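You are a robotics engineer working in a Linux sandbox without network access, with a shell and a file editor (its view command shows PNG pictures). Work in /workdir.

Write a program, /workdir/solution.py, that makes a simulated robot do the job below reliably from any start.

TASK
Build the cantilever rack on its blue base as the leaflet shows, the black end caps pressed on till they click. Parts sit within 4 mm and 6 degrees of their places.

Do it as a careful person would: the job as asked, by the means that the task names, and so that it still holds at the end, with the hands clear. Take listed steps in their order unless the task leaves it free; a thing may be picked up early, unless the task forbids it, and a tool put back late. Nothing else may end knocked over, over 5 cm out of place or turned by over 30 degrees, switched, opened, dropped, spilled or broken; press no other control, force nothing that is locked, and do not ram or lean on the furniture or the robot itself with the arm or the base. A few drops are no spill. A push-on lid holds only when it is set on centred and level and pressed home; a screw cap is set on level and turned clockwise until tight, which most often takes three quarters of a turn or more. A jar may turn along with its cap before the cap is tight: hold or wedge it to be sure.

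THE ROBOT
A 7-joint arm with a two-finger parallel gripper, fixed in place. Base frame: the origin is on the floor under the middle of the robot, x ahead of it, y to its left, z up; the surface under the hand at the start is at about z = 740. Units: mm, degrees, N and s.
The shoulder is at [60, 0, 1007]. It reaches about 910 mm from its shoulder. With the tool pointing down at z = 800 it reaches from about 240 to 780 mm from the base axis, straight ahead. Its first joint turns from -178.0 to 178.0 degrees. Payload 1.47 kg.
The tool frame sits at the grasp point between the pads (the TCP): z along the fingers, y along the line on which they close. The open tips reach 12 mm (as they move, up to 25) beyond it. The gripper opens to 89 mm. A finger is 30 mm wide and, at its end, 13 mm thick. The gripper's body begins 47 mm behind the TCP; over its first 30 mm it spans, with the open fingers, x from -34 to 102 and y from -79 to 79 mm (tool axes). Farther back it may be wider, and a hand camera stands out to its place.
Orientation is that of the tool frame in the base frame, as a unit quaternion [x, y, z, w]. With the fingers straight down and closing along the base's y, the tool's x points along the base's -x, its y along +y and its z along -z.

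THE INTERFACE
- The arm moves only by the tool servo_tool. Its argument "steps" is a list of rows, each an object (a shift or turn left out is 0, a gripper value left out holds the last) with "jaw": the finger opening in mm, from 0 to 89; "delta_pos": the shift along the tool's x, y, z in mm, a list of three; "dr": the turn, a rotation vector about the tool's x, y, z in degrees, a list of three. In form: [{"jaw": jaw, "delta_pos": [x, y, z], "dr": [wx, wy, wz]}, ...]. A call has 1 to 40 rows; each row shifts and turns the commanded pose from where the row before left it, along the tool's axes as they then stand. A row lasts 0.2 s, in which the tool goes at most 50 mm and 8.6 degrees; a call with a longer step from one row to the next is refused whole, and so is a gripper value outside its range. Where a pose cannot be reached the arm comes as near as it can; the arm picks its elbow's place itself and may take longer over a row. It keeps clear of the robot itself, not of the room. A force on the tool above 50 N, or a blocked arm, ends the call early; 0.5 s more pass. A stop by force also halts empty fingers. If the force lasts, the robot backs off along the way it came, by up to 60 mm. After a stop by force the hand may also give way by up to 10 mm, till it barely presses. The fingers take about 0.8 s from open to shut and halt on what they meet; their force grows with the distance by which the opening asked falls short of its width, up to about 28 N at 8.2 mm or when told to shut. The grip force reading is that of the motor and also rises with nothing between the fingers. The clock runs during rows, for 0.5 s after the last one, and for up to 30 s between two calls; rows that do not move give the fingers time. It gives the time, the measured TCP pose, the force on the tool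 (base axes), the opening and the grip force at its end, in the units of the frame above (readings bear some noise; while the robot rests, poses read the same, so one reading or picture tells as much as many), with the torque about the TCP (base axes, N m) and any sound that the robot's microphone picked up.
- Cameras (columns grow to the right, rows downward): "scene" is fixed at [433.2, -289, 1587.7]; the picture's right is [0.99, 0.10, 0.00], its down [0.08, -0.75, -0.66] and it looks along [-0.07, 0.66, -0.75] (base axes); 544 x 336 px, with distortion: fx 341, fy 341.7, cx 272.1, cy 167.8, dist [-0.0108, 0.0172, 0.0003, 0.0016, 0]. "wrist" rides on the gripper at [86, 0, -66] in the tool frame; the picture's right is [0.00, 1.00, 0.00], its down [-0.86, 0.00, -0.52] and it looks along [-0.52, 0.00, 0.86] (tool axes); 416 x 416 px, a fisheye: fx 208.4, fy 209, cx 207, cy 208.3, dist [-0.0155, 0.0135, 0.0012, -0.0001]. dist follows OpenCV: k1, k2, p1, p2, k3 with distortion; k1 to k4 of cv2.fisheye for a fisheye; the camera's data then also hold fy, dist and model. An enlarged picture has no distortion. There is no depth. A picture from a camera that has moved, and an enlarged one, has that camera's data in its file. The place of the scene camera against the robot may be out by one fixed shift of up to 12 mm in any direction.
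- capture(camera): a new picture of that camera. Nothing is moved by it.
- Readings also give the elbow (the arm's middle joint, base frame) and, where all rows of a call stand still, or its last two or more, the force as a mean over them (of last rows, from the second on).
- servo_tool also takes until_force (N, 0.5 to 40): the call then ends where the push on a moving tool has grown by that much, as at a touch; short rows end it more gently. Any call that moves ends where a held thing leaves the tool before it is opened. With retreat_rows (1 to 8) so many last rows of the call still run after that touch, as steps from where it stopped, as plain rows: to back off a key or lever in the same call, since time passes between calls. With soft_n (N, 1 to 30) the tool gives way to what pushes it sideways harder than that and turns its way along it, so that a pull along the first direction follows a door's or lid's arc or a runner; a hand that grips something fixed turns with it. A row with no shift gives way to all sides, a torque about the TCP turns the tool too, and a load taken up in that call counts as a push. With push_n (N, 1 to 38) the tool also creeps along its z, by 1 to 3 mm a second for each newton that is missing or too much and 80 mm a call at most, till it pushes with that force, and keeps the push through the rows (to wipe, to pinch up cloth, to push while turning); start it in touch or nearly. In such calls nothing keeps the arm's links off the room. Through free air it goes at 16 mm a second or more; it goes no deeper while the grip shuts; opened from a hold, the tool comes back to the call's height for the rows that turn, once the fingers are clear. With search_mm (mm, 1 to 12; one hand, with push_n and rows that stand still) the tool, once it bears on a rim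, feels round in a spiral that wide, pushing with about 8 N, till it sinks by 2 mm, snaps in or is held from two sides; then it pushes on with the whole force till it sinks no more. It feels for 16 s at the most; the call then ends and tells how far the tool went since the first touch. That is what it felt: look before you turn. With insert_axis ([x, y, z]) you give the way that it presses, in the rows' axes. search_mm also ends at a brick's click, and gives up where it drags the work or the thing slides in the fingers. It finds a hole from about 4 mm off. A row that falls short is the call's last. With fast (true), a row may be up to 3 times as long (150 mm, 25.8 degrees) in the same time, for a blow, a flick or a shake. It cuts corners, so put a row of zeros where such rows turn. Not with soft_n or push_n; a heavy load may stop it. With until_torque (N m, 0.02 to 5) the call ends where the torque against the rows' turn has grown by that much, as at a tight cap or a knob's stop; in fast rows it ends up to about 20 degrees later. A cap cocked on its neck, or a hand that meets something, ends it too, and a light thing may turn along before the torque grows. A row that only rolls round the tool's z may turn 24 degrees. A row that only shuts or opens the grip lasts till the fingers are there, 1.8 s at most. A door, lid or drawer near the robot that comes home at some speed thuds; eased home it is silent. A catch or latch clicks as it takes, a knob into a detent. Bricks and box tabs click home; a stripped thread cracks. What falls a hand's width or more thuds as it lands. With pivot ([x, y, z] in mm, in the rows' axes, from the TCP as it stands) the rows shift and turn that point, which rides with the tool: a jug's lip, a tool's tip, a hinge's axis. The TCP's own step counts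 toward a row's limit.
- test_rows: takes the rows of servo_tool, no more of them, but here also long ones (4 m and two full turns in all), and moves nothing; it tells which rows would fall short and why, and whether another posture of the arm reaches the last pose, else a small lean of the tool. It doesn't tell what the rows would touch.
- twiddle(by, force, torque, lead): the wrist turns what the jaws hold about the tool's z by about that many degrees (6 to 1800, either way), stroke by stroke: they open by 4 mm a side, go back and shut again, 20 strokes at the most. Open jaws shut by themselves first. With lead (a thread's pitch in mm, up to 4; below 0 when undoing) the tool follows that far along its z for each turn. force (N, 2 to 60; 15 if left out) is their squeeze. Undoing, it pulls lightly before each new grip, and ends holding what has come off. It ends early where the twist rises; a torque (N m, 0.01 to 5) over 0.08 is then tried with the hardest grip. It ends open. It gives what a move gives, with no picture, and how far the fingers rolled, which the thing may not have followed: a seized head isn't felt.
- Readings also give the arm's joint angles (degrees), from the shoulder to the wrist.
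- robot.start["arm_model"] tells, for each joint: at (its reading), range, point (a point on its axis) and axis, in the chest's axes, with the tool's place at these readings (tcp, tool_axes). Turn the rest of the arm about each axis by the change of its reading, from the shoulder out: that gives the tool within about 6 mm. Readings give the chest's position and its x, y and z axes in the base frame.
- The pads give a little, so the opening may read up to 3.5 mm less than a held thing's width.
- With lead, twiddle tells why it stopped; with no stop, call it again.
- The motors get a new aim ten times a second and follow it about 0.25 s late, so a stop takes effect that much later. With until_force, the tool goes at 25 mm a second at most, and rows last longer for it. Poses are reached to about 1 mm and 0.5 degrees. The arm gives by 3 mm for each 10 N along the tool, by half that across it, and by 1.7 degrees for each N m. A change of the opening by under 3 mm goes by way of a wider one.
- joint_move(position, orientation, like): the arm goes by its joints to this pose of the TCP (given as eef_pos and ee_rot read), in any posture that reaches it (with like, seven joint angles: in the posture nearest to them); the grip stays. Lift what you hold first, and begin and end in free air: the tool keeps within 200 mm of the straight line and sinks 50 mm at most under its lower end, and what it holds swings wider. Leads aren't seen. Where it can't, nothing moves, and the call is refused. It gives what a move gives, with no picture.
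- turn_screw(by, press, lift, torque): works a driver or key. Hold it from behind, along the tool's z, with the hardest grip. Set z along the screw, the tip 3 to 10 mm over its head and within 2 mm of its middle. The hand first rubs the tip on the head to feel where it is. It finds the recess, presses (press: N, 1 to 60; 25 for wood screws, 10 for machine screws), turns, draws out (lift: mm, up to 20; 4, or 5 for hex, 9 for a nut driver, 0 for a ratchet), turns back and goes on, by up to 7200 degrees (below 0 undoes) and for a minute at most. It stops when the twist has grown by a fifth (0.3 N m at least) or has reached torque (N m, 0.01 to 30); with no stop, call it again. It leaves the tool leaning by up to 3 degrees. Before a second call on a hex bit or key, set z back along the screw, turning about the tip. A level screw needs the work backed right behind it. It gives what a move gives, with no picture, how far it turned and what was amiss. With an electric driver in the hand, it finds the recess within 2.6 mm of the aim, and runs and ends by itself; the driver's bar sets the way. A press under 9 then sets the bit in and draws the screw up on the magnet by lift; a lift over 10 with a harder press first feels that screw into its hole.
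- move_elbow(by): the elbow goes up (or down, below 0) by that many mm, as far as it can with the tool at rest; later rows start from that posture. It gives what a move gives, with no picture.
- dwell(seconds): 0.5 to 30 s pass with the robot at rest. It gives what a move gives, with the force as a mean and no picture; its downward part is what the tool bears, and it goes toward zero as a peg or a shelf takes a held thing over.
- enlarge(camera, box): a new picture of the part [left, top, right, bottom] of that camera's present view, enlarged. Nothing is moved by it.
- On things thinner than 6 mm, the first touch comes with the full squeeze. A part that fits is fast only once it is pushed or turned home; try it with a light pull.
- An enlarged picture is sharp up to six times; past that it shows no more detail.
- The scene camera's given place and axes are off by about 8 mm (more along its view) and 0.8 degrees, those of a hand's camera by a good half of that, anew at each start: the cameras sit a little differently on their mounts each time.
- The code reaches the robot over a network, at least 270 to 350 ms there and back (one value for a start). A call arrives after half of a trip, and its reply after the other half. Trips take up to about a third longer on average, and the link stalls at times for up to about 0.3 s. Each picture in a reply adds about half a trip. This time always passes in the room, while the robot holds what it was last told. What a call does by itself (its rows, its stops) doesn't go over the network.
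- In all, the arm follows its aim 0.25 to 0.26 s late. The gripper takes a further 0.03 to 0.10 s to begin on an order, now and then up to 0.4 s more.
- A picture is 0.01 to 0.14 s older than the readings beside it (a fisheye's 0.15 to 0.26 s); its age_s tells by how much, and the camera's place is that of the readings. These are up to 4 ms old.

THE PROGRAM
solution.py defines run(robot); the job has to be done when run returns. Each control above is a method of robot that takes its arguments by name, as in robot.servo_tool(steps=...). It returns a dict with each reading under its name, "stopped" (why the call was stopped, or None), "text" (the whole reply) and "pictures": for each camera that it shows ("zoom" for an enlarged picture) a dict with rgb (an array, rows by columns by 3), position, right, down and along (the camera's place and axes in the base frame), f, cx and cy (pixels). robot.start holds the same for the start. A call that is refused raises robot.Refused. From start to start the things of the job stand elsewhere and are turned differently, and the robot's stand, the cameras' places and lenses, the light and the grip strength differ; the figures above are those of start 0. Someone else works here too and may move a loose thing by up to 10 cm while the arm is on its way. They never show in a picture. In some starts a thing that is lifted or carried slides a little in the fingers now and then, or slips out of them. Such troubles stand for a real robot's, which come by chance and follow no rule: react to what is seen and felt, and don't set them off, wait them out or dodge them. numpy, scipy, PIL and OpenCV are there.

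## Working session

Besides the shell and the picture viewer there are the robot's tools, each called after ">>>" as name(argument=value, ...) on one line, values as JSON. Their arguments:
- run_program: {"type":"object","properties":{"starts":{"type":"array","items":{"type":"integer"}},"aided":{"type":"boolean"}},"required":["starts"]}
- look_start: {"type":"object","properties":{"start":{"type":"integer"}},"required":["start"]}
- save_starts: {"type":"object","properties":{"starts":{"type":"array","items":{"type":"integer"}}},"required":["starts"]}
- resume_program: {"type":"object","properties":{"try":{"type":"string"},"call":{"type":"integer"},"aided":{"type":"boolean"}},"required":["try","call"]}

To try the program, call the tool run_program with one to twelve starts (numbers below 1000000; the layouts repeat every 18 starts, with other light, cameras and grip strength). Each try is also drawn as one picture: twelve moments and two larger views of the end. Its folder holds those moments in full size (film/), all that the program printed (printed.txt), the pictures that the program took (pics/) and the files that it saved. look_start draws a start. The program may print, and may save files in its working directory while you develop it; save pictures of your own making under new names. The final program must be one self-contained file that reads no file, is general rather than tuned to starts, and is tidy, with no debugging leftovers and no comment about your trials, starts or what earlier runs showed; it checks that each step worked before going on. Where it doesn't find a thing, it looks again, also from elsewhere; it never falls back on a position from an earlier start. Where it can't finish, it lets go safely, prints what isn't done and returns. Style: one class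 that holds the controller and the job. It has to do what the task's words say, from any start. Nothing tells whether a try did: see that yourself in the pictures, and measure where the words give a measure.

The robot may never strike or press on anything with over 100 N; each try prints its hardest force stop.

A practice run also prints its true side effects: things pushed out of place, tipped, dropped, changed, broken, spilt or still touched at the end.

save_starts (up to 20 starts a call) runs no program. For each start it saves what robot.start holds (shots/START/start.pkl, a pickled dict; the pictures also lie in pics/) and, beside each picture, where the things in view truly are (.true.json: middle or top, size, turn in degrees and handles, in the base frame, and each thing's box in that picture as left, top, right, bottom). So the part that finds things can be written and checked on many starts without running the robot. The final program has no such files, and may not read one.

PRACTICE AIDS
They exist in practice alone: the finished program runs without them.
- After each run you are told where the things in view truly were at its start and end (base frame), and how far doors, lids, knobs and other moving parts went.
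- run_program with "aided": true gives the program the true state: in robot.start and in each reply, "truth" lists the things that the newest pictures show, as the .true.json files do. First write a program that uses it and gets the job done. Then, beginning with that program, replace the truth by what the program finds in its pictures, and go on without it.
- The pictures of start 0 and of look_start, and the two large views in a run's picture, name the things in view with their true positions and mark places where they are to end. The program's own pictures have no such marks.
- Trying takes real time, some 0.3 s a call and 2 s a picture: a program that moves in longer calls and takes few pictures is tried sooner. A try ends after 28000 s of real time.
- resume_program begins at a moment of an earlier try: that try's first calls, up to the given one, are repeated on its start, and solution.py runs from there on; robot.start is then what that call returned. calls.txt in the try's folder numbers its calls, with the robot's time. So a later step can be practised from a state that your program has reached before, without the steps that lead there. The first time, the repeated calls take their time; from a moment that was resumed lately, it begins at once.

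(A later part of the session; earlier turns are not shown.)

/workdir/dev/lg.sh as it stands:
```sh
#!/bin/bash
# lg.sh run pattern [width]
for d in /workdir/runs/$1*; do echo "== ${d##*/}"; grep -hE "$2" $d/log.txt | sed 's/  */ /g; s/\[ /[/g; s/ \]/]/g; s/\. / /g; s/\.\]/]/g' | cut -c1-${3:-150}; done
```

>>> run_program(starts=[160,161,174,176,186,162,172,166], aided=true)

```text
start 160: the program ran to its end; ended at 1840 s after 1020 calls; force stops 0; side effects: none; picture: runs/025_start160/film.png
truly, at the start (base frame, mm): blue rack base middle [163.0, 414.0, 771.0], turned -2.0 degrees; blue upright middle [398.0, 671.0, 860.0], turned -146.0 degrees; blue upright middle [613.0, 455.0, 763.0], turned -86.0 degrees; orange arm middle [-202.0, 351.0, 750.0], turned -169.0 degrees; yellow stop pin middle [545.0, 512.0, 759.0], turned 71.0 degrees; orange arm middle [-119.0, 419.0, 759.0], turned 12.0 degrees; yellow stop pin middle [546.0, 399.0, 759.0], turned -163.0 degrees; orange arm middle [3.0, 428.0, 759.0], turned -142.0 degrees; yellow stop pin middle [397.0, 307.0, 759.0], turned -158.0 degrees; orange arm middle [-132.0, 506.0, 774.0], turned -143.0 degrees; yellow stop pin middle [622.0, 392.0, 759.0], turned -90.0 degrees; orange arm middle [-8.0, 274.0, 761.0], turned 96.0 degrees; yellow stop pin middle [582.0, 273.0, 759.0], turned -77.0 degrees; orange arm middle [-207.0, 582.0, 750.0], turned 8.0 degrees; yellow stop pin middle [409.0, 472.0, 759.0], turned -94.0 degrees; green back tie middle [182.0, 541.0, 762.0], turned 1.0 degrees
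truly, at the end (base frame, mm): blue rack base middle [163.0, 414.0, 771.0], turned -2.0 degrees; blue upright middle [255.0, 460.0, 882.0], turned -2.0 degrees; blue upright middle [75.0, 465.0, 882.0], turned -2.0 degrees; orange arm middle [73.0, 404.0, 798.0], turned -2.0 degrees; yellow stop pin middle [252.0, 358.0, 979.0], turned -150.0 degrees; orange arm middle [73.0, 403.0, 954.0], turned -2.0 degrees; yellow stop pin middle [72.0, 364.0, 901.0], turned -136.0 degrees; orange arm middle [253.0, 398.0, 954.0], turned -2.0 degrees; yellow stop pin middle [252.0, 360.0, 823.0], turned -8.0 degrees; orange arm middle [253.0, 399.0, 798.0], turned -2.0 degrees; yellow stop pin middle [71.0, 363.0, 979.0], turned -126.0 degrees; orange arm middle [73.0, 404.0, 876.0], turned -2.0 degrees; yellow stop pin middle [72.0, 365.0, 823.0], turned 68.0 degrees; orange arm middle [253.0, 398.0, 876.0], turned -2.0 degrees; yellow stop pin middle [252.0, 359.0, 901.0], turned -39.0 degrees; green back tie middle [165.0, 482.0, 917.0], turned -2.0 degrees
The rack is built.
205 real 1502 cpu 129

start 161: the program ran to its end; ended at 2593 s after 1372 calls; force stops 0; side effects: cant pin on the floor; post board was pushed out of place; pin block was pushed out of place; picture: runs/025_start161/film.png
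truly, at the start (base frame, mm): blue rack base middle [447.0, 177.0, 771.0], turned -93.0 degrees; blue upright middle [364.0, -36.0, 773.0], turned -86.0 degrees; blue upright middle [578.0, 32.0, 860.0], turned 42.0 degrees; orange arm middle [513.0, 480.0, 765.0], turned -131.0 degrees; yellow stop pin middle [438.0, 35.0, 759.0], turned 117.0 degrees; orange arm middle [327.0, 416.0, 757.0], turned -1.0 degrees; yellow stop pin middle [512.0, -287.0, 759.0], turned -56.0 degrees; orange arm middle [323.0, 321.0, 750.0], turned 129.0 degrees; yellow stop pin middle [684.0, -117.0, 759.0], turned 45.0 degrees; orange arm middle [404.0, 571.0, 750.0], turned -114.0 degrees; yellow stop pin middle [503.0, -171.0, 759.0], turned -141.0 degrees; orange arm middle [662.0, 409.0, 750.0], turned 172.0 degrees; yellow stop pin middle [342.0, -78.0, 759.0], turned -171.0 degrees; orange arm middle [486.0, 344.0, 772.0], turned 176.0 degrees; yellow stop pin middle [329.0, -154.0, 759.0], turned -56.0 degrees; green back tie middle [725.0, 131.0, 747.0], turned 56.0 degrees
truly, at the end (base frame, mm): blue rack base middle [447.0, 177.0, 771.0], turned -93.0 degrees; blue upright middle [501.0, 265.0, 882.0], turned -93.0 degrees; blue upright middle [421.0, -312.0, 860.0], turned 168.0 degrees; orange arm middle [513.0, 480.0, 765.0], turned -131.0 degrees; yellow stop pin middle [438.0, 35.0, 759.0], turned 117.0 degrees; orange arm middle [327.0, 416.0, 757.0], turned -1.0 degrees; yellow stop pin middle [533.0, -307.0, 747.0], turned -135.0 degrees; orange arm middle [323.0, 321.0, 750.0], turned 129.0 degrees; yellow stop pin middle [749.0, -116.0, 747.0], turned 87.0 degrees; orange arm middle [404.0, 571.0, 750.0], turned -114.0 degrees; orange arm middle [662.0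, 409.0, 750.0], turned 172.0 degrees; yellow stop pin middle [342.0, -78.0, 759.0], turned -171.0 degrees; orange arm middle [486.0, 344.0, 772.0], turned 176.0 degrees; yellow stop pin middle [329.0, -154.0, 759.0], turned -56.0 degrees; green back tie middle [725.0, 131.0, 747.0], turned 56.0 degrees; green back tie middle [658.0, 189.0, 762.0], turned -95.0 degrees
Not done. Still to be fitted: upright, tie, tie, arm, arm, pin, pin, arm, arm, pin, pin, arm, arm, pin, pin, cap, cap.
391 real 2216 cpu 641

start 174: the program ran to its end; ended at 1635 s after 893 calls; force stops 0; side effects: none; picture: runs/025_start174/film.png
truly, at the start (base frame, mm): blue rack base middle [199.0, 375.0, 771.0], turned 3.0 degrees; blue upright middle [389.0, 578.0, 878.0], turned 77.0 degrees; blue upright middle [565.0, 540.0, 860.0], turned -73.0 degrees; orange arm middle [-120.0, 305.0, 756.0], turned 92.0 degrees; yellow stop pin middle [427.0, 324.0, 759.0], turned -28.0 degrees; orange arm middle [0.0, 298.0, 750.0], turned 99.0 degrees; yellow stop pin middle [379.0, 287.0, 759.0], turned 128.0 degrees; orange arm middle [-148.0, 538.0, 758.0], turned -90.0 degrees; yellow stop pin middle [536.0, 435.0, 759.0], turned -103.0 degrees; orange arm middle [-195.0, 423.0, 750.0], turned -7.0 degrees; yellow stop pin middle [361.0, 646.0, 759.0], turned 2.0 degrees; orange arm middle [-75.0, 529.0, 774.0], turned 0.0 degrees; yellow stop pin middle [503.0, 449.0, 759.0], turned -65.0 degrees; orange arm middle [47.0, 436.0, 750.0], turned 16.0 degrees; yellow stop pin middle [132.0, 255.0, 759.0], turned -56.0 degrees; green back tie middle [157.0, 559.0, 762.0], turned 166.0 degrees
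truly, at the end (base frame, mm): blue rack base middle [199.0, 375.0, 771.0], turned 3.0 degrees; blue upright middle [107.0, 420.0, 882.0], turned 2.0 degrees; blue upright middle [287.0, 428.0, 882.0], turned 3.0 degrees; orange arm middle [290.0, 365.0, 954.0], turned 3.0 degrees; yellow stop pin middle [112.0, 319.0, 901.0], turned 42.0 degrees; orange arm middle [290.0, 367.0, 798.0], turned 3.0 degrees; yellow stop pin middle [292.0, 326.0, 901.0], turned -158.0 degrees; orange arm middle [110.0, 358.0, 876.0], turned 2.0 degrees; yellow stop pin middle [110.0, 320.0, 823.0], turned -75.0 degrees; orange arm middle [109.0, 359.0, 798.0], turned 2.0 degrees; yellow stop pin middle [292.0, 325.0, 979.0], turned 55.0 degrees; orange arm middle [290.0, 366.0, 876.0], turned 3.0 degrees; orange arm middle [109.0, 358.0, 954.0], turned 2.0 degrees; yellow stop pin middle [111.0, 318.0, 979.0], turned -54.0 degrees; green back tie middle [196.0, 445.0, 817.0], turned 3.0 degrees; green back tie middle [196.0, 444.0, 917.0], turned 3.0 degrees
The rack is built.
183 real 1397 cpu 135

start 176: the program ran to its end; ended at 4385 s after 2395 calls; force stops 0; side effects: none; picture: runs/025_start176/film.png
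truly, at the start (base frame, mm): blue rack base middle [332.0, 305.0, 771.0], turned -44.0 degrees; blue upright middle [545.0, 24.0, 860.0], turned 130.0 degrees; blue upright middle [503.0, -52.0, 860.0], turned 133.0 degrees; orange arm middle [152.0, 504.0, 774.0], turned -179.0 degrees; yellow stop pin middle [494.0, 242.0, 759.0], turned -50.0 degrees; orange arm middle [243.0, 232.0, 750.0], turned 44.0 degrees; yellow stop pin middle [673.0, 106.0, 759.0], turned 100.0 degrees; orange arm middle [276.0, 461.0, 755.0], turned 117.0 degrees; yellow stop pin middle [647.0, 463.0, 759.0], turned -18.0 degrees; orange arm middle [207.0, 605.0, 774.0], turned -44.0 degrees; yellow stop pin middle [750.0, 375.0, 759.0], turned -28.0 degrees; orange arm middle [124.0, 658.0, 750.0], turned 106.0 degrees; yellow stop pin middle [420.0, 36.0, 759.0], turned 5.0 degrees; orange arm middle [50.0, 450.0, 759.0], turned 1.0 degrees; yellow stop pin middle [346.0, 117.0, 759.0], turned -37.0 degrees; green back tie middle [462.0, 390.0, 762.0], turned -29.0 degrees
truly, at the end (base frame, mm): blue rack base middle [332.0, 305.0, 771.0], turned -44.0 degrees; blue upright middle [302.0, 404.0, 882.0], turned -43.0 degrees; blue upright middle [431.0, 278.0, 882.0], turned -44.0 degrees; orange arm middle [151.0, 504.0, 774.0], turned -179.0 degrees; orange arm middle [243.0, 232.0, 750.0], turned 44.0 degrees; yellow stop pin middle [673.0, 106.0, 759.0], turned 100.0 degrees; orange arm middle [647.0, -76.0, 750.0], turned 97.0 degrees; yellow stop pin middle [647.0, 463.0, 759.0], turned -18.0 degrees; orange arm middle [207.0, 604.0, 774.0], turned -44.0 degrees; yellow stop pin middle [750.0, 375.0, 759.0], turned -28.0 degrees; orange arm middle [124.0, 658.0,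 750.0], turned 106.0 degrees; yellow stop pin middle [420.0, 36.0, 759.0], turned 5.0 degrees; orange arm middle [50.0, 450.0, 759.0], turned -1.0 degrees; yellow stop pin middle [346.0, 117.0, 759.0], turned -37.0 degrees; green back tie middle [654.0, 29.0, 840.0], turned -80.0 degrees; green back tie middle [509.0, 11.0, 840.0], turned 73.0 degrees
Traceback (most recent call last):
  File "solution.py", line 2410, in run
    try: b.run()
         ~~~~~^^
  File "solution.py", line 2347, in run
    self.build()
    ~~~~~~~~~~^^
  File "solution.py", line 2329, in build
    if troubles > 25 or not self.advance():
                            ~~~~~~~~~~~~^^
  File "solution.py", line 2393, in advance
    if time.time()-s.t0>limit: raise TimeUp
                               ^^^^^^^^^^^^
<run_path>.TimeUp
443 real 3306 cpu 423

start 186: the program ran to its end; ended at 2374 s after 1452 calls; force stops 0; side effects: none; picture: runs/025_start186/film.png
truly, at the start (base frame, mm): blue rack base middle [337.0, 273.0, 771.0], turned -42.0 degrees; blue upright middle [427.0, 393.0, 780.0], turned -139.0 degrees; blue upright middle [540.0, 163.0, 860.0], turned 49.0 degrees; orange arm middle [32.0, 513.0, 750.0], turned -176.0 degrees; yellow stop pin middle [703.0, 77.0, 759.0], turned 42.0 degrees; orange arm middle [267.0, 422.0, 753.0], turned 145.0 degrees; yellow stop pin middle [547.0, -27.0, 759.0], turned 43.0 degrees; orange arm middle [203.0, 425.0, 774.0], turned -43.0 degrees; yellow stop pin middle [467.0, 317.0, 759.0], turned 39.0 degrees; orange arm middle [172.0, 679.0, 750.0], turned -4.0 degrees; yellow stop pin middle [432.0, 123.0, 765.0], turned -27.0 degrees; orange arm middle [182.0, 509.0, 773.0], turned -40.0 degrees;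 yellow stop pin middle [311.0, 143.0, 759.0], turned 28.0 degrees; orange arm middle [154.0, 352.0, 751.0], turned 65.0 degrees; yellow stop pin middle [627.0, 612.0, 747.0], turned -78.0 degrees; green back tie middle [637.0, 371.0, 747.0], turned -40.0 degrees
truly, at the end (base frame, mm): blue rack base middle [332.0, 268.0, 771.0], turned -43.0 degrees; blue upright middle [431.0, 242.0, 882.0], turned -43.0 degrees; blue upright middle [300.0, 366.0, 882.0], turned -43.0 degrees; orange arm middle [390.0, 197.0, 798.0], turned -43.0 degrees; yellow stop pin middle [231.0, 293.0, 823.0], turned 123.0 degrees; orange arm middle [257.0, 320.0, 954.0], turned -43.0 degrees; yellow stop pin middle [362.0, 168.0, 901.0], turned 41.0 degrees; orange arm middle [258.0, 321.0, 798.0], turned -43.0 degrees; orange arm middle [258.0, 321.0, 876.0], turned -43.0 degrees; orange arm middle [389.0, 197.0, 876.0], turned -43.0 degrees; yellow stop pin middle [231.0, 292.0, 901.0], turned -128.0 degrees; orange arm middle [389.0, 197.0, 954.0], turned -43.0 degrees; green back tie middle [379.0, 319.0, 917.0], turned -43.0 degrees; green back tie middle [380.0, 319.0, 817.0], turned -43.0 degrees; black end cap middle [671.0, 21.0, 750.0], turned 139.0 degrees; black end cap middle [629.0, 55.0, 750.0], turned 160.0 degrees
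Not done. Still to be fitted: pin, pin, cap, cap.
396 real 1922 cpu 300

start 162: the program ran to its end; ended at 1239 s after 705 calls; force stops 0; side effects: none; picture: runs/025_start162/film.png
truly, at the start (base frame, mm): blue rack base middle [262.0, 375.0, 771.0], turned -48.0 degrees; blue upright middle [705.0, 274.0, 860.0], turned -17.0 degrees; blue upright middle [602.0, 323.0, 878.0], turned -112.0 degrees; orange arm middle [-5.0, 618.0, 774.0], turned -61.0 degrees; yellow stop pin middle [468.0, 388.0, 759.0], turned 28.0 degrees; orange arm middle [22.0, 569.0, 774.0], turned -61.0 degrees; yellow stop pin middle [413.0, 37.0, 759.0], turned 177.0 degrees; orange arm middle [-58.0, 664.0, 750.0], turned 149.0 degrees; yellow stop pin middle [350.0, 108.0, 759.0], turned -162.0 degrees; orange arm middle [137.0, 704.0, 773.0], turned -37.0 degrees; yellow stop pin middle [294.0, 203.0, 759.0], turned 148.0 degrees; orange arm middle [147.0, 567.0, 774.0], turned -15.0 degrees; yellow stop pin middle [621.0, 149.0, 759.0], turned -17.0 degrees; orange arm middle [-12.0, 469.0, 746.0], turned 153.0 degrees; yellow stop pin middle [528.0, 181.0, 759.0], turned -156.0 degrees; green back tie middle [433.0, 483.0, 762.0], turned 80.0 degrees
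truly, at the end (base frame, mm): blue rack base middle [262.0, 375.0, 771.0], turned -48.0 degrees; blue upright middle [239.0, 475.0, 882.0], turned -48.0 degrees; blue upright middle [359.0, 340.0, 882.0], turned -48.0 degrees; orange arm middle [193.0, 434.0, 876.0], turned -48.0 degrees; yellow stop pin middle [283.0, 272.0, 901.0], turned 19.0 degrees; orange arm middle [194.0, 433.0, 798.0], turned -48.0 degrees; yellow stop pin middle [164.0, 408.0, 901.0], turned 24.0 degrees; orange arm middle [312.0, 298.0, 954.0], turned -48.0 degrees; yellow stop pin middle [282.0, 272.0, 979.0], turned 125.0 degrees; orange arm middle [313.0, 299.0, 798.0], turned -48.0 degrees; yellow stop pin middle [164.0, 407.0, 979.0], turned -67.0 degrees; orange arm middle [312.0, 299.0, 876.0], turned -48.0 degrees; yellow stop pin middle [284.0, 273.0, 823.0], turned -59.0 degrees; orange arm middle [193.0, 433.0, 954.0], turned -48.0 degrees; yellow stop pin middle [165.0, 407.0, 823.0], turned 179.0 degrees; green back tie middle [314.0, 421.0, 817.0], turned -48.0 degrees
The rack is built.
152 real 1049 cpu 77

start 172: the program ran to its end; ended at 1346 s after 776 calls; force stops 0; side effects: none; picture: runs/025_start172/film.png
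truly, at the start (base frame, mm): blue rack base middle [403.0, 304.0, 771.0], turned -45.0 degrees; blue upright middle [656.0, 102.0, 860.0], turned 112.0 degrees; blue upright middle [693.0, 396.0, 860.0], turned 97.0 degrees; orange arm middle [119.0, 461.0, 770.0], turned 152.0 degrees; yellow stop pin middle [731.0, 38.0, 759.0], turned -105.0 degrees; orange arm middle [137.0, 601.0, 750.0], turned 53.0 degrees; yellow stop pin middle [703.0, 11.0, 759.0], turned 6.0 degrees; orange arm middle [242.0, 436.0, 759.0], turned 147.0 degrees; yellow stop pin middle [318.0, 212.0, 759.0], turned -103.0 degrees; orange arm middle [289.0, 625.0, 770.0], turned -7.0 degrees; yellow stop pin middle [474.0, 76.0, 759.0], turned 82.0 degrees; orange arm middle [632.0, 481.0, 750.0], turned 11.0 degrees; yellow stop pin middle [441.0, 125.0, 759.0], turned 162.0 degrees; orange arm middle [53.0, 541.0, 750.0], turned -129.0 degrees; yellow stop pin middle [396.0, 137.0, 759.0], turned -84.0 degrees; green back tie middle [479.0, 409.0, 762.0], turned -50.0 degrees
truly, at the end (base frame, mm): blue rack base middle [403.0, 304.0, 771.0], turned -45.0 degrees; blue upright middle [374.0, 402.0, 882.0], turned -45.0 degrees; blue upright middle [501.0, 275.0, 882.0], turned -45.0 degrees; orange arm middle [458.0, 232.0, 798.0], turned -45.0 degrees; yellow stop pin middle [429.0, 203.0, 979.0], turned -148.0 degrees; orange arm middle [330.0, 358.0, 954.0], turned -45.0 degrees; yellow stop pin middle [431.0, 204.0, 823.0], turned 32.0 degrees; orange arm middle [330.0, 359.0, 876.0], turned -45.0 degrees; yellow stop pin middle [429.0, 203.0, 901.0], turned -55.0 degrees; orange arm middle [331.0, 359.0, 798.0], turned -45.0 degrees; yellow stop pin middle [303.0, 332.0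, 823.0], turned 170.0 degrees; orange arm middle [457.0, 230.0, 954.0], turned -45.0 degrees; yellow stop pin middle [302.0, 331.0, 901.0], turned 99.0 degrees; orange arm middle [457.0, 231.0, 876.0], turned -45.0 degrees; yellow stop pin middle [302.0, 330.0, 979.0], turned -128.0 degrees; green back tie middle [452.0, 353.0, 917.0], turned -45.0 degrees
The rack is built.
155 real 1124 cpu 87

start 166: the program ran to its end; ended at 1412 s after 814 calls; force stops 0; side effects: none; picture: runs/025_start166/film.png
truly, at the start (base frame, mm): blue rack base middle [245.0, 393.0, 771.0], turned -11.0 degrees; blue upright middle [683.0, 520.0, 860.0], turned 31.0 degrees; blue upright middle [517.0, 502.0, 878.0], turned -161.0 degrees; orange arm middle [-59.0, 323.0, 755.0], turned 99.0 degrees; yellow stop pin middle [455.0, 469.0, 759.0], turned 1.0 degrees; orange arm middle [15.0, 476.0, 765.0], turned 5.0 degrees; orange arm middle [-21.0, 585.0, 755.0], turned -106.0 degrees; yellow stop pin middle [400.0, 526.0, 759.0], turned -33.0 degrees; orange arm middle [-119.0, 392.0, 750.0], turned 103.0 degrees; yellow stop pin middle [646.0, 412.0, 759.0], turned 142.0 degrees; orange arm middle [-104.0, 470.0, 750.0], turned 45.0 degrees; yellow stop pin middle [570.0, 311.0, 759.0], turned 17.0 degrees; orange arm middle [92.0, 604.0, 763.0], turned 102.0 degrees; yellow stop pin middle [397.0, 287.0, 759.0], turned -52.0 degrees; green back tie middle [412.0, 665.0, 747.0], turned -90.0 degrees; green back tie middle [282.0, 694.0, 747.0], turned 148.0 degrees
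truly, at the end (base frame, mm): blue rack base middle [245.0, 393.0, 771.0], turned -11.0 degrees; blue upright middle [342.0, 425.0, 882.0], turned -11.0 degrees; blue upright middle [165.0, 458.0, 882.0], turned -11.0 degrees; orange arm middle [154.0, 398.0, 798.0], turned -11.0 degrees; yellow stop pin middle [323.0, 326.0, 901.0], turned 46.0 degrees; orange arm middle [154.0, 396.0, 954.0], turned -11.0 degrees; orange arm middle [154.0, 397.0, 876.0], turned -11.0 degrees; yellow stop pin middle [147.0, 358.0, 979.0], turned -73.0 degrees; orange arm middle [331.0, 365.0, 798.0], turned -11.0 degrees; yellow stop pin middle [324.0, 324.0, 979.0], turned 99.0 degrees; orange arm middle [331.0, 364.0, 876.0], turned -11.0 degrees; orange arm middle [331.0, 363.0, 954.0], turned -11.0 degrees; yellow stop pin middle [147.0, 359.0, 901.0], turned 71.0 degrees; green back tie middle [257.0, 461.0, 917.0], turned -11.0 degrees; green back tie middle [258.0, 462.0, 817.0], turned -11.0 degrees; black end cap middle [342.0, 423.0, 1004.0], turned -11.0 degrees
The rack is built.
165 real 1145 cpu 83
```

```bash
cd /workdir/dev; cat lr.sh; ./lg.sh 025_start161 "STUCK|ODD|REFUSED|search|errand|UNSEAT|examine|inspect|SLID|END|plan|down|confirm" 150 | head -90
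```

```text
#!/bin/bash
# lr.sh run from to [width]
awk -v a=$2 -v b=$3 '$1>=a && $1<=b' /workdir/runs/$1*/log.txt | sed 's/  */ /g; s/\[ /[/g; s/ \]/]/g; s/\. / /g; s/\.\]/]/g' | cut -c1-${4:-170}
== 025_start161
100 170s search [342 -78 767] []
100 177s errand upright [363.8 -35.7 773.1]
100 249s plan upright 1.8 [364 -36 773] [29 33 135] [-0.6 -0.7 0.2] [-46 -3 0 159 22 62 100] 
108 269s confirm upright [0 0.1 0.3 -0.1 -0.1 2.2] 0.48 [1 0.8] T[-0.4 0.3 0.2] tilt 98/98
121 287s search [393.7 -29.4 773.2] []
121 291s errand pin [437.9 35.4 759.6]
121 306s errand pin [329.4 -153.8 759.5]
121 332s errand cap [390.4 -156.5 749.6]
121 349s plan cap 0.9 [390 -156 750] [30 -7 27] [0 0.7 -0.7] [-32 34 -0 107 16 81 24] 
128 368s confirm cap [0.5 5.8 0.6 -0 -0 -0.9] 0.7 [1 0.9] 
128 376s plan cap 0.5 [387 -152 750] [29 -7 25] [0.2 0.7 -0.7] [-35 32 -0 112 23 78 21] 
137 390s confirm cap [0.1 -0 -0.1 0 0.1 -0.2] 0.7 [1 0.9] 
150 406s search [371.2 -241.8 750.1] []
150 407s errand pin [342.7 -77.6 760]
150 425s errand upright [381.4 -32.1 773.1]
150 458s plan upright 3.4 [381 -32 773] [34 21 137] [-0.6 -0.7 0.2] [-44 0 0 158 27 59 111] 
159 477s confirm upright [0.3 -0.9 1 -127.7 -126.7 -0.1] 0.41 [0.8] T[-0.4 -0.5 -0.9] tilt 82/98
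169 487s search [381.4 -32.1 773.1] []
169 488s errand cap [379.3 -157 749.9]
169 495s plan cap 0.9 [379 -157 750] [-17 -25 28] [-0.4 0.6 -0.7] [-38 34 -0 108 10 86 7] 
177 505s confirm cap [-0 -0.2 0.7 0.1 -0.2 -0.1] 0.5 [0.9 1] 
191 521s search [463.9 -126.8 750.6] []
191 524s errand upright [381.3 -32.1 773.4]
191 559s plan upright 4.8 [381 -32 773] [32 17 136] [-0.5 -0.8 0.2] [-38 -6 0 163 24 52 115] 
200 579s confirm upright [0.2 -2.1 0.6 -125.7 127.9 1.1] 0.44 [0.7] T[0 -0.3 -1.8] tilt 81/98
200 606s plan upright 3.2 [381 -32 771] [-40 -31 -120] [0.8 0.5 -0.1] [-40 -12 0 164 29 54 124] 
209 623s confirm upright [-1.7 0.2 0.9 -0.6 0.2 -178.6] 0.48 [0.7 0.4] T[0.7 -0.1 0] tilt 81/98
209 649s plan upright 6.4 [382 -32 773] [18 8 -139] [-0.7 -0.7 -0] [-48 -0 0 163 38 58 98] 
218 667s confirm upright [-2.5 0.2 -1.7 0.1 0.5 -1.4] 0.47 [0.8] T[-0.6 -0.2 -2.7] tilt 81/98
231 682s search [411.7 -32.8 770.3] []
231 683s errand cap [386.1 -142.9 749.7]
231 689s plan cap 4.5 [386 -143 750] [-25 -12 26] [-0.3 0.7 -0.6] [-38 34 0 110 14 86 22] 
240 699s confirm cap [-0.5 -1.3 0.2 -0.1 0.1 5] 0.27 [0.9 1] 
254 714s search [446.6 -143.4 749.9] []
254 718s errand upright [406.2 -33.7 774.3]
254 731s plan upright 3.9 [578 32 861] [-0 -20 -6] [0 0.7 -0.7] [-10 49 -0 68 26 100 34] 
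263 745s confirm upright [-0.2 -0.1 -0.1 -0 0.1 2.1] 0.74 [0.9 0.5] T[0 0.3 0.4] tilt 0/0
272 753s search [578.1 32.5 860.5] []
272 756s plan upright 43.7 [406 -34 774] [0 20 -121] [-0 -0.9 0.5] [12 35 0 100 -29 80 37] 
280 764s confirm upright [-0.5 -0 0.9 0.6 -1.8 4] 0.37 [0.7 0.7] T[-1.7 0.7 0.8] tilt 100/98
290 773s search [406.2 -33.7 774.3] []
290 773s errand cap [405.8 -127.3 749.8]
290 780s plan cap 1.6 [406 -127 750] [-1 -28 27] [-0.7 0.2 -0.7] [-34 35 -0 108 15 85 11] 
299 789s confirm cap [-0.3 0.7 0.5 -0.2 -0 -0.4] 0.61 [0.4 0.6] 
308 799s search [405.8 -127.3 749.8] ['cap']
308 802s errand upright [406.6 -33.7 772.9]
404 898s plan upright 43.3 [407 -34 773] [0 20 -121] [-0 -0.9 0.5] [-2 28 0 105 -3 69 -3] 
412 908s confirm upright [0.2 0.6 -0.6 0.2 0.1 -1.5] 0.68 [0.9 0.7] T[0.1 0.2 0.6] tilt 98/98
421 921s ODD {'heard': 'thud, thud'}
423 926s grip upright SLID [-2.4 0.1 2.7 21.5] 0.43 0.59 0.53 T[4.2 -0.6 4.9] tilt 111/107 G[-71 1 106]
428 940s down [0.1 1.5 0.8 -0.4 0.2 -0.2] [-1.1 0.2 1.2]
430 943s errand cap [405.9 -127.3 749.5]
430 948s plan cap 4.3 [406 -127 749] [-30 6 27] [0.4 0.7 -0.6] [-38 34 -0 111 20 84 6] 
438 957s confirm cap [0.4 0.3 1.2 0.1 -0.1 0.1] 0.67 [0.6 0.3] 
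447 966s search [405.9 -127.3 749.5] ['pin']
447 966s errand cap [405.7 -127.3 749.8]
554 1073s search [276 222 926] ['pin']
563 1081s search [378 204 996] ['pin']
573 1091s search [282 -336 1016] ['pin']
573 1097s plan cap 3.7 [406 -127 750] [-27 10 26] [0.3 0.7 -0.6] [-35 34 -0 109 16 85 21] 
581 1106s confirm cap [0.5 0 1 0.2 -0 -0.1] 0.66 [0.9 1] 
595 1125s search [496.3 -126.5 750.8] ['pin']
595 1125s errand cap [426.4 -109.9 749.9]
595 1130s plan cap 2.2 [426 -110 750] [-32 -3 23] [0.4 0.8 -0.5] [-67 53 40 97 -3 91 -149] 
603 1142s confirm cap [0.1 -0.1 0.2 -0.2 0.1 -0.8] 0.64 [0.9 1] 
603 1148s plan cap 2.9 [427 -110 750] [-37 1 20] [0.6 0.6 -0.4] [-60 45 20 105 21 87 -151] 
612 1161s confirm cap [-0.2 0.2 0.1 -0.1 0.2 -0.1] 0.65 [1 0.9] 
625 1178s search [516 -109.1 750.1] ['pin']
625 1178s errand cap [431.9 -102.8 749.8]
625 1187s plan upright 11.4 [637 -293 763] [0 8 12] [-0 -1 -0.3] [-22 58 0 61 -13 70 130] 
632 1199s confirm upright [0.4 -0.2 -1 0.1 0.4 -0.8] 0.74 [1 1] T[0.5 0.3 -0.2] tilt 90/90
639 1209s plan down 9.7 [420 -312 860] [0 7 12] [-0 -1 -0.3] [-69 36 0 105 59 95 34] 
646 1222s down [0.2 0.8 3.1 -0.1 -0.4 -0] [-0.5 0.1 -4.1]
648 1225s plan upright 5.0 [419 -312 860] [0 17 45] [-0 -0.5 -0.9] [-55 11 -0 117 32 65 58] 
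657 1231s confirm upright [0.6 -5.6 0.4 0 -0 -0.5] 0.63 [0.9 0.9] T[0.5 0.1 0.4] tilt 0/0
657 1231s plan upright 5.5 [423 -308 860] [0 17 45] [-0 -0.5 -0.9] [-55 10 -0 117 33 64 59] 
666 1238s confirm upright [-0 0 -0.2 0 -0 0.3] 0.64 [0.9 0.9] T[0.5 0.1 0.2] tilt 0/0
673 1251s plan upright 0.4 [501 265 882] [0 17 45] [-0 -0.5 -0.9] [24 37 -0 71 13 99 25] 
685 1309s plan upright 10.3 [534 153 771] [-19 -5 -24] [1 0 0.3] [10 37 -0 95 15 68 42] 
692 1315s confirm upright [0.4 0.1 -0.8 0.8 0 -0.4] 0.68 [0.5 0.6] T[0.7 0.4 1.1] tilt 83/83
702 1324s search [534.2 153 770.6] ['pin']
702 1325s plan upright 10.4 [534 153 770] [-19 -5 -24] [1 0 0.3] [10 36 -0 96 15 67 42] 
709 1331s confirm upright [-0.3 -0.1 -0.1 0.1 -0 0.1] 0.66 [0.5 0.6] T[0.7 0.5 0.8] tilt 82/83
724 1354s down [0.3 -0.1 1.2 -0.3 -0.4 -0.1] [0.2 0 -2.7]
832 1463s search [342 -78 774] ['pin']
842 1471s search [552 -102 760] ['pin']
851 1479s search [342 -318 996] ['pin']
861 1486s search [276 300 1006] ['pin']
871 1494s search [510 774 966] ['pin']
```

```bash
cd /workdir/dev; cat src/k_job.py
```

```text
    # ------------------------------------------------------------ keeping track

    def is_gone(self, thing, views, least):
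        """Whether so many of these views show the spot of a thing well, and most of those show it bare."""
        area, right, _ = self.coverage(thing.kind, thing.pose, self.sights(views, thing.kind, thing.pose, thing)).T
        well = area > 0.1 * SHAPES[thing.kind].area.sum()
        return well.sum() >= least and (right < 0.3 * area)[well].mean() > 0.5

    def is_seated(self, thing, views):
        """Whether these views show a part of the rack at its seat."""
        kind, seat = thing.kind, seat_of(thing.slot)
        sights = self.sights(views, kind, thing.pose, thing)
        pose, share = self.fit(kind, thing.pose, sights, (4, 3, 2), rack_play(kind))
        area, right, _ = self.coverage(kind, pose, sights).T
        off = difference(seat, pose)
        LOG('seated', kind, off, round(share, 2), right / (area + 1), TRUTH(kind, pose))
        return share > SEATED[kind] and (right > 0.5 * area + 20).any() and np.linalg.norm(off[:3]) < 3.5

    def unseat(self, thing):
        LOG('UNSEAT', thing.kind)
        thing.slot.part = thing.slot = None

    def examine(self, thing):
        """Look closely at a part of the rack that bears no other; loosen it or strike it off if it is out of place."""
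        kind, seat = thing.kind, seat_of(thing.slot)
        if any(bearer is thing.slot for other in self.rack() for bearer, _ in other.slot.seats):
            return
        self.empty_hand()
        views = self.look_round(seat[:3, 3], SHAPES[kind].reach + 35, 3, distances=(240, 320, 400), leans=(35, 50, 65))
        sights = self.sights(views, kind, seat, thing)
        labels = self.unclaimed(views, SHAPES[kind].colours[0], thing)
        fits = [self.appraise(kind, seat @ shift(z=rise), sights, labels, (4, 3, 2), thing)
                for rise in np.arange(0, DEPTHS[kind] + 4, 5)]
        best = max(fits, key=lambda fit: fit.score)
        off = difference(seat, best.pose)
        LOG('examine', kind, off, round(best.share, 2), best.sound, TRUTH(kind, best.pose))
        if best.sound and best.share > max(SEATED[kind], 0.5):
            if np.linalg.norm(off[:3]) > 3.7 or misfit(thing.slot, best.pose) > 7:
                thing.pose = best.pose
                self.unseat(thing)
        elif self.is_gone(thing, views, 2) if kind in SYMMETRIES else len(views) > 1 and best.share < 0.45:
            self.forget(thing)

    def inspect(self, things):
        """Look the rack over, find it anew if it has been moved, and examine those of these parts that look amiss."""
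        base, rack = self.steps[0][0].part, self.rack()
        views = self.look_round(base.pose[:3, 3] + 110 * UP, 260, 3, distances=(440, 520), leans=(36, 48))
        labels = self.unclaimed(views, BLUE, base)
        best = None
        for poses in ([base.pose], None):
            if not (best and best.sound and best.share > 0.6):
                fits = [self.appraise('base', pose, self.sights(views, 'base', pose, *rack), labels, (12, 8, 5, 3, 2))
                        for pose in poses or self.flat_poses(views, self.unclaimed(views, BLUE, *rack), 'base')]
                best = max(fits + [best] * bool(best), key=lambda fit: fit.score * fit.sound)
        LOG('inspect', difference(base.pose, best.pose), round(best.share, 2), best.sound, TRUTH('base', best.pose))
        change = np.linalg.norm(difference(base.pose, best.pose)) * best.sound
        if change > 1.5:
            self.move_in_rack(base, best.pose)
        if change > 6:
            self.doubt_near(base.pose @ SHAPES['base'].boxes, 10)
            for thing in self.loose():
                thing.judged = False
        for thing in things[::-1]:
            if thing is not base and not self.is_seated(thing, views):
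                self.examine(thing)

    def missing(self):
        return [kind for kind in PARTS if len(self.all_of(kind)) < SHAPES[kind].count]

    def shortfall(self):
        return sum(SHAPES[kind].count - len(self.all_of(kind)) for kind in PARTS)

    def update(self, views):
        """Strike off what these views show to be gone, and find in them what is missing; gives the unclear spots."""
        self.things = [thing for thing in self.things
                       if thing.slot or thing is self.held or thing.kind == 'leaflet' or not self.is_gone(thing, views, 2)]
        self.find_holders(views)
        for slot in self.open_slots():
            if slot.kind in self.missing():
                self.find_in_place(views, slot)
        unclear = [(kind, spot) for heights in (np.arange(6, 62, 7), np.arange(66, 280, 10))
                   for kind in self.missing() for spot in self.find(views, kind, heights)]
        self.find_holders(views)
        self.adopt()
        return unclear

    def find_in_place(self, views, slot):
        """A part that slipped out over its place may have dropped into it."""
        kind, seat = slot.kind, seat_of(slot)
        labels = self.unclaimed(views, SHAPES[kind].colours[0])
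        fit = self.appraise(kind, seat, self.sights(views, kind, seat), labels, (4, 3, 2))
        if fit.sound and fit.share > 0.5:
            self.add(kind, fit.pose)

    def adopt(self):
        """Count as fitted the loose parts that are seen to sit in the open places. A cap has to be heard."""
        for slot in self.open_slots():
            for thing in self.loose(slot.kind):
                if slot.kind != 'cap' and not slot.part and misfit(slot, thing.pose) < 3.5:
                    thing.slot, slot.part, thing.pose = slot, thing, seat_of(slot)

    def search(self, spot, reach=210):
        """Look round a spot where things may have changed, and find anew the loose part that was there."""
        views = self.look_round(np.r_[spot[:2], TABLE_Z + max(30, (spot[2] - TABLE_Z) / 2)], reach, 3,
                                distances=(300 + reach / 2, 380 + reach / 2))
        stale = [thing for thing in self.loose() if np.linalg.norm(thing.pose[:3, 3] - spot) < 5 and len(views) > 1]
        self.things = [thing for thing in self.things if thing not in stale]
        self.update(views)
        LOG('search', spot, self.missing())

    def look_everywhere(self):
        self.surveys += 1
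        self.rejected = []
        self.take_stock(self.survey(self.overview(*azimuth(self.table.top[:3, 3]) + np.array([-22, 22])), True))
        self.unfound = self.shortfall()

    def overview(self, *headings):
        """Wide pictures from high up, in these directions."""
        return [view for heading in sorted(headings, key=lambda angle: abs(angle - self.joints[0]))
                for view in self.look(np.r_[SHOULDER[:2], TABLE_Z] + 540 * turn(z=heading)[:3, 0], 900,
                                      distances=(620, 660), leans=(6, 14, 22))]

    def patches(self, wide, everywhere):
        """The middles of a few patches that cover the table where the wide views show things, or everywhere."""
        painted = np.isin(np.arange(CLAIMED + 1), (BLUE, GREEN, ORANGE, YELLOW, BLACK, WOOD))
        busy = self.likelihood(wide, self.unclaimed(wide, GREY), painted, *self.over_table([12]))[..., 0] > 0.3
        cells = self.table.cells
        usable = (self.table.inset > 22) & (radius(cells) < 860)
        for leaflet in self.all_of('leaflet'):
            usable &= box_distance(cells.reshape(-1, 3), leaflet.pose @ LEAFLET_BACK).min(1).reshape(usable.shape) > 25
        todo = np.float32(usable * (busy + 0.02 * everywhere))
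        middles = []
        while len(middles) < 10 and todo.sum() > 3:
            i, j = np.unravel_index((cv2.GaussianBlur(todo, (0, 0), 85 / CELL) * usable).argmax(), todo.shape)
            covered = np.linalg.norm(cells - cells[i, j], axis=2) < 175
            if todo[covered].sum() < 3:
                break
            middles.append(cells[i, j])
            todo[covered] = 0
        return middles

    def survey(self, wide, everywhere):
        """Picture the table patch by patch, from three sides each."""
        way = np.sign(azimuth(self.table.top[:3, 3]) - self.joints[0] + 0.01)
        return [view for middle in sorted(self.patches(wide, everywhere), key=lambda middle: way * azimuth(middle))
                for view in self.look_round(middle + 30 * UP, 215, 3, distances=(420, 480))]

    def take_stock(self, views):
        """Find what is missing in these views, and look more closely at the spots that they leave unclear."""
        visited = []
        for kind, spot in self.update(views):
            if kind in self.missing() and len(visited) < 5 and all(np.linalg.norm((spot - other)[:2]) > 70 for other in visited):
                visited.append(spot)
                self.search(spot, 150)
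        LOG('stock', self.missing(), [(t.kind, t.pose[:3, 3].round(), TRUTH(t.kind, t.pose)) for t in self.all_of('cap')])

    def explore(self):
        """Find the table and all that stands on it, keeping above everything until that is done."""
        self.glide(shift(z=max(1120 - self.tool[2, 3], 10)) @ self.tool)
        wide = self.overview(azimuth(self.tool[:3, 3]))
        self.map_table(wide)
        wide += self.overview(*azimuth(self.table.top[:3, 3]) + np.array([-22, 22]))
        self.map_table(wide)
        self.find_leaflet(wide)
        views, base = [], None
        while not base:
            if len(views) > 45:
                raise Stuck('the base is not in sight')
            views += self.survey(wide, bool(views))
            self.find_leaflet(wide + views)
            base = self.place_base(views)
        for roll in (90, -90):
            views += self.look(base.pose[:3, 3], 150, views[-1:], distances=(380, 460), rolls=(roll,))
        base.pose = self.calibrate(base.pose, views, (6, 4, 3, 2, 2))
        base.slot, self.steps[0][0].part = self.steps[0][0], base
        LOG('mount', difference(CAMERA, self.mount), TRUTH('base', base.pose))
        self.map_table(wide + views)
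        self.take_stock(views)
        if self.shortfall():
            self.look_everywhere()
        self.reserved = np.zeros((0, 4, 4))

    # ------------------------------------------------------------ the job

    def open_slots(self):
        """The places of the leaflet's first unfinished step that are still empty."""
        return next(filter(None, ([slot for slot in step if not slot.part] for step in self.steps)), [])

    def plan_ahead(self, kind, sources, goals):
        """A plan that will still be good when the rack has grown up to its last part of this kind."""
        slots = [slot for step in self.steps for slot in step]
        last = max(k for k, slot in enumerate(slots) if slot.kind == kind)
        reserved = self.reserved
        self.reserved = np.concatenate([reserved] + [seat_of(slot) @ SHAPES[slot.kind].boxes
                                                     for slot in slots[:last + 1] if not slot.part])
        move = self.plan(kind, sources, [], goals)
        self.reserved = reserved
        return move

    def is_cut_off(self, thing):
        """Whether a part would be hard to take once the rack has grown."""
        thing.judged = True
        things, stations = self.things, self.stations(thing.kind)
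        self.things = [other for other in things if other is thing or other not in self.loose()]
        move = self.plan_ahead(thing.kind, self.sources(thing, False), stations)
        self.things = things
        return not move or move.cost > 20

    def blocker(self, boxes, planner):
        """The loose part near these boxes that has to go, along with any nearer ones, before there is a plan."""
        things = self.things
        gaps = {other: clearance((other.pose @ SHAPES[other.kind].boxes)[None], boxes, 300)[0] - 100 * (other.kind == 'upright')
                for other in self.loose() if not other.stays and other not in self.errands}
        try:
            for other in sorted(gaps, key=gaps.get)[:5]:
                self.things = [thing for thing in self.things if thing is not other]
                if gaps[other] < 80 and planner():
                    return other
            return None
        finally:
            self.things = things

    def run_errand(self, thing):
        """Make a move towards having this part lie in the open: take it, make room for it, or push it."""
        for planner, act in ((self.plan_aside, self.take), (self.plan_shove, self.shove), (self.plan_push, self.take)):
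            move = planner(thing)
            SHOW(move if act == self.take else None)
            if move:
                return act(move)
            other = self.blocker(thing.pose @ SHAPES[thing.kind].boxes, lambda: planner(thing))
            if other:
                return self.errands.append(other)
        thing.stays = True
        return self.errands.pop()

    def fetch(self, slots):
        """Make a move towards having a part for one of these places in the hand, and tell whether there was one."""
        kind = slots[0].kind
        things = self.loose(kind)

        def planner():
            return self.plan_from(self.loose(kind), self.stations(kind), self.goals(slots))

        move = planner()
        SHOW(move)
        if move:
            self.take(move)
            return True
        errand = next((thing for thing in things if not thing.stays), None)
        if things and not errand:
            errand = self.blocker(np.concatenate([seat_of(slot) @ SHAPES[kind].boxes for slot in slots]), planner)
        if errand:
            self.errands.append(errand)
        elif self.surveys < 6:
            self.things = [thing for thing in self.things if thing not in self.loose()]
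            self.look_everywhere()
        else:
            return False
        return True

    def advance(self):
        """Make the next move of the job, and tell whether there was one."""
        slots = self.open_slots()
        self.errands = [thing for thing in self.errands if thing in self.things]
        for thing in self.loose():
            if not (thing.judged or self.held or self.doubts or self.errands) and self.is_cut_off(thing):
                LOG('errand', thing.kind, thing.pose[:3, 3])
                self.errands.append(thing)
        kind = slots[0].kind if slots else None
        self.unfound = min(self.unfound, self.shortfall())
        if self.held:
            wanted = self.held.kind == kind and self.held not in self.errands and not self.held.unsure
            move = wanted and self.plan(kind, [], self.stations(kind), self.goals(slots))
            SHOW(move)
            if not move:
                self.put_away()
            elif move.site.slot:
                self.fit_in(move)
            else:
                self.set_down(move)
        elif self.doubts:
            self.search(self.doubts.pop())
        elif self.shortfall() > self.unfound and self.surveys < 4:
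            self.look_everywhere()
        elif not slots:
            self.inspect(self.rack())
            return bool(self.open_slots())
        elif self.errands:
            self.run_errand(self.errands[-1])
        else:
            return self.fetch(slots)
        return True

    def build(self):
        troubles = 0
        for _ in range(250):
            try:
                if troubles > 25 or not self.advance():
                    break
            except Stuck as trouble:
                LOG('STUCK', trouble)
                troubles += 1
        LOG('END', [slot.kind for slot in self.open_slots()])

    def finish(self):
        """Set down what is still held, and take the hand up and away."""
        for step in (self.empty_hand, lambda: self.overview(self.joints[0])):
            try:
                step()
            except (Stuck, self.robot.Refused) as trouble:
                print(f'Trouble: {trouble}.')

    def run(self):
        try:
            self.explore()
            self.build()
        except (Stuck, self.robot.Refused) as trouble:
            print(f'Trouble: {trouble}.')
        self.finish()
        left = [slot.kind for step in self.steps[1:] for slot in step if not slot.part]
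        print(f"Not done. Still to be fitted: {', '.join(left)}." if left else 'The rack is built.')


def run(robot):
    RackBuilder(robot).run()
```

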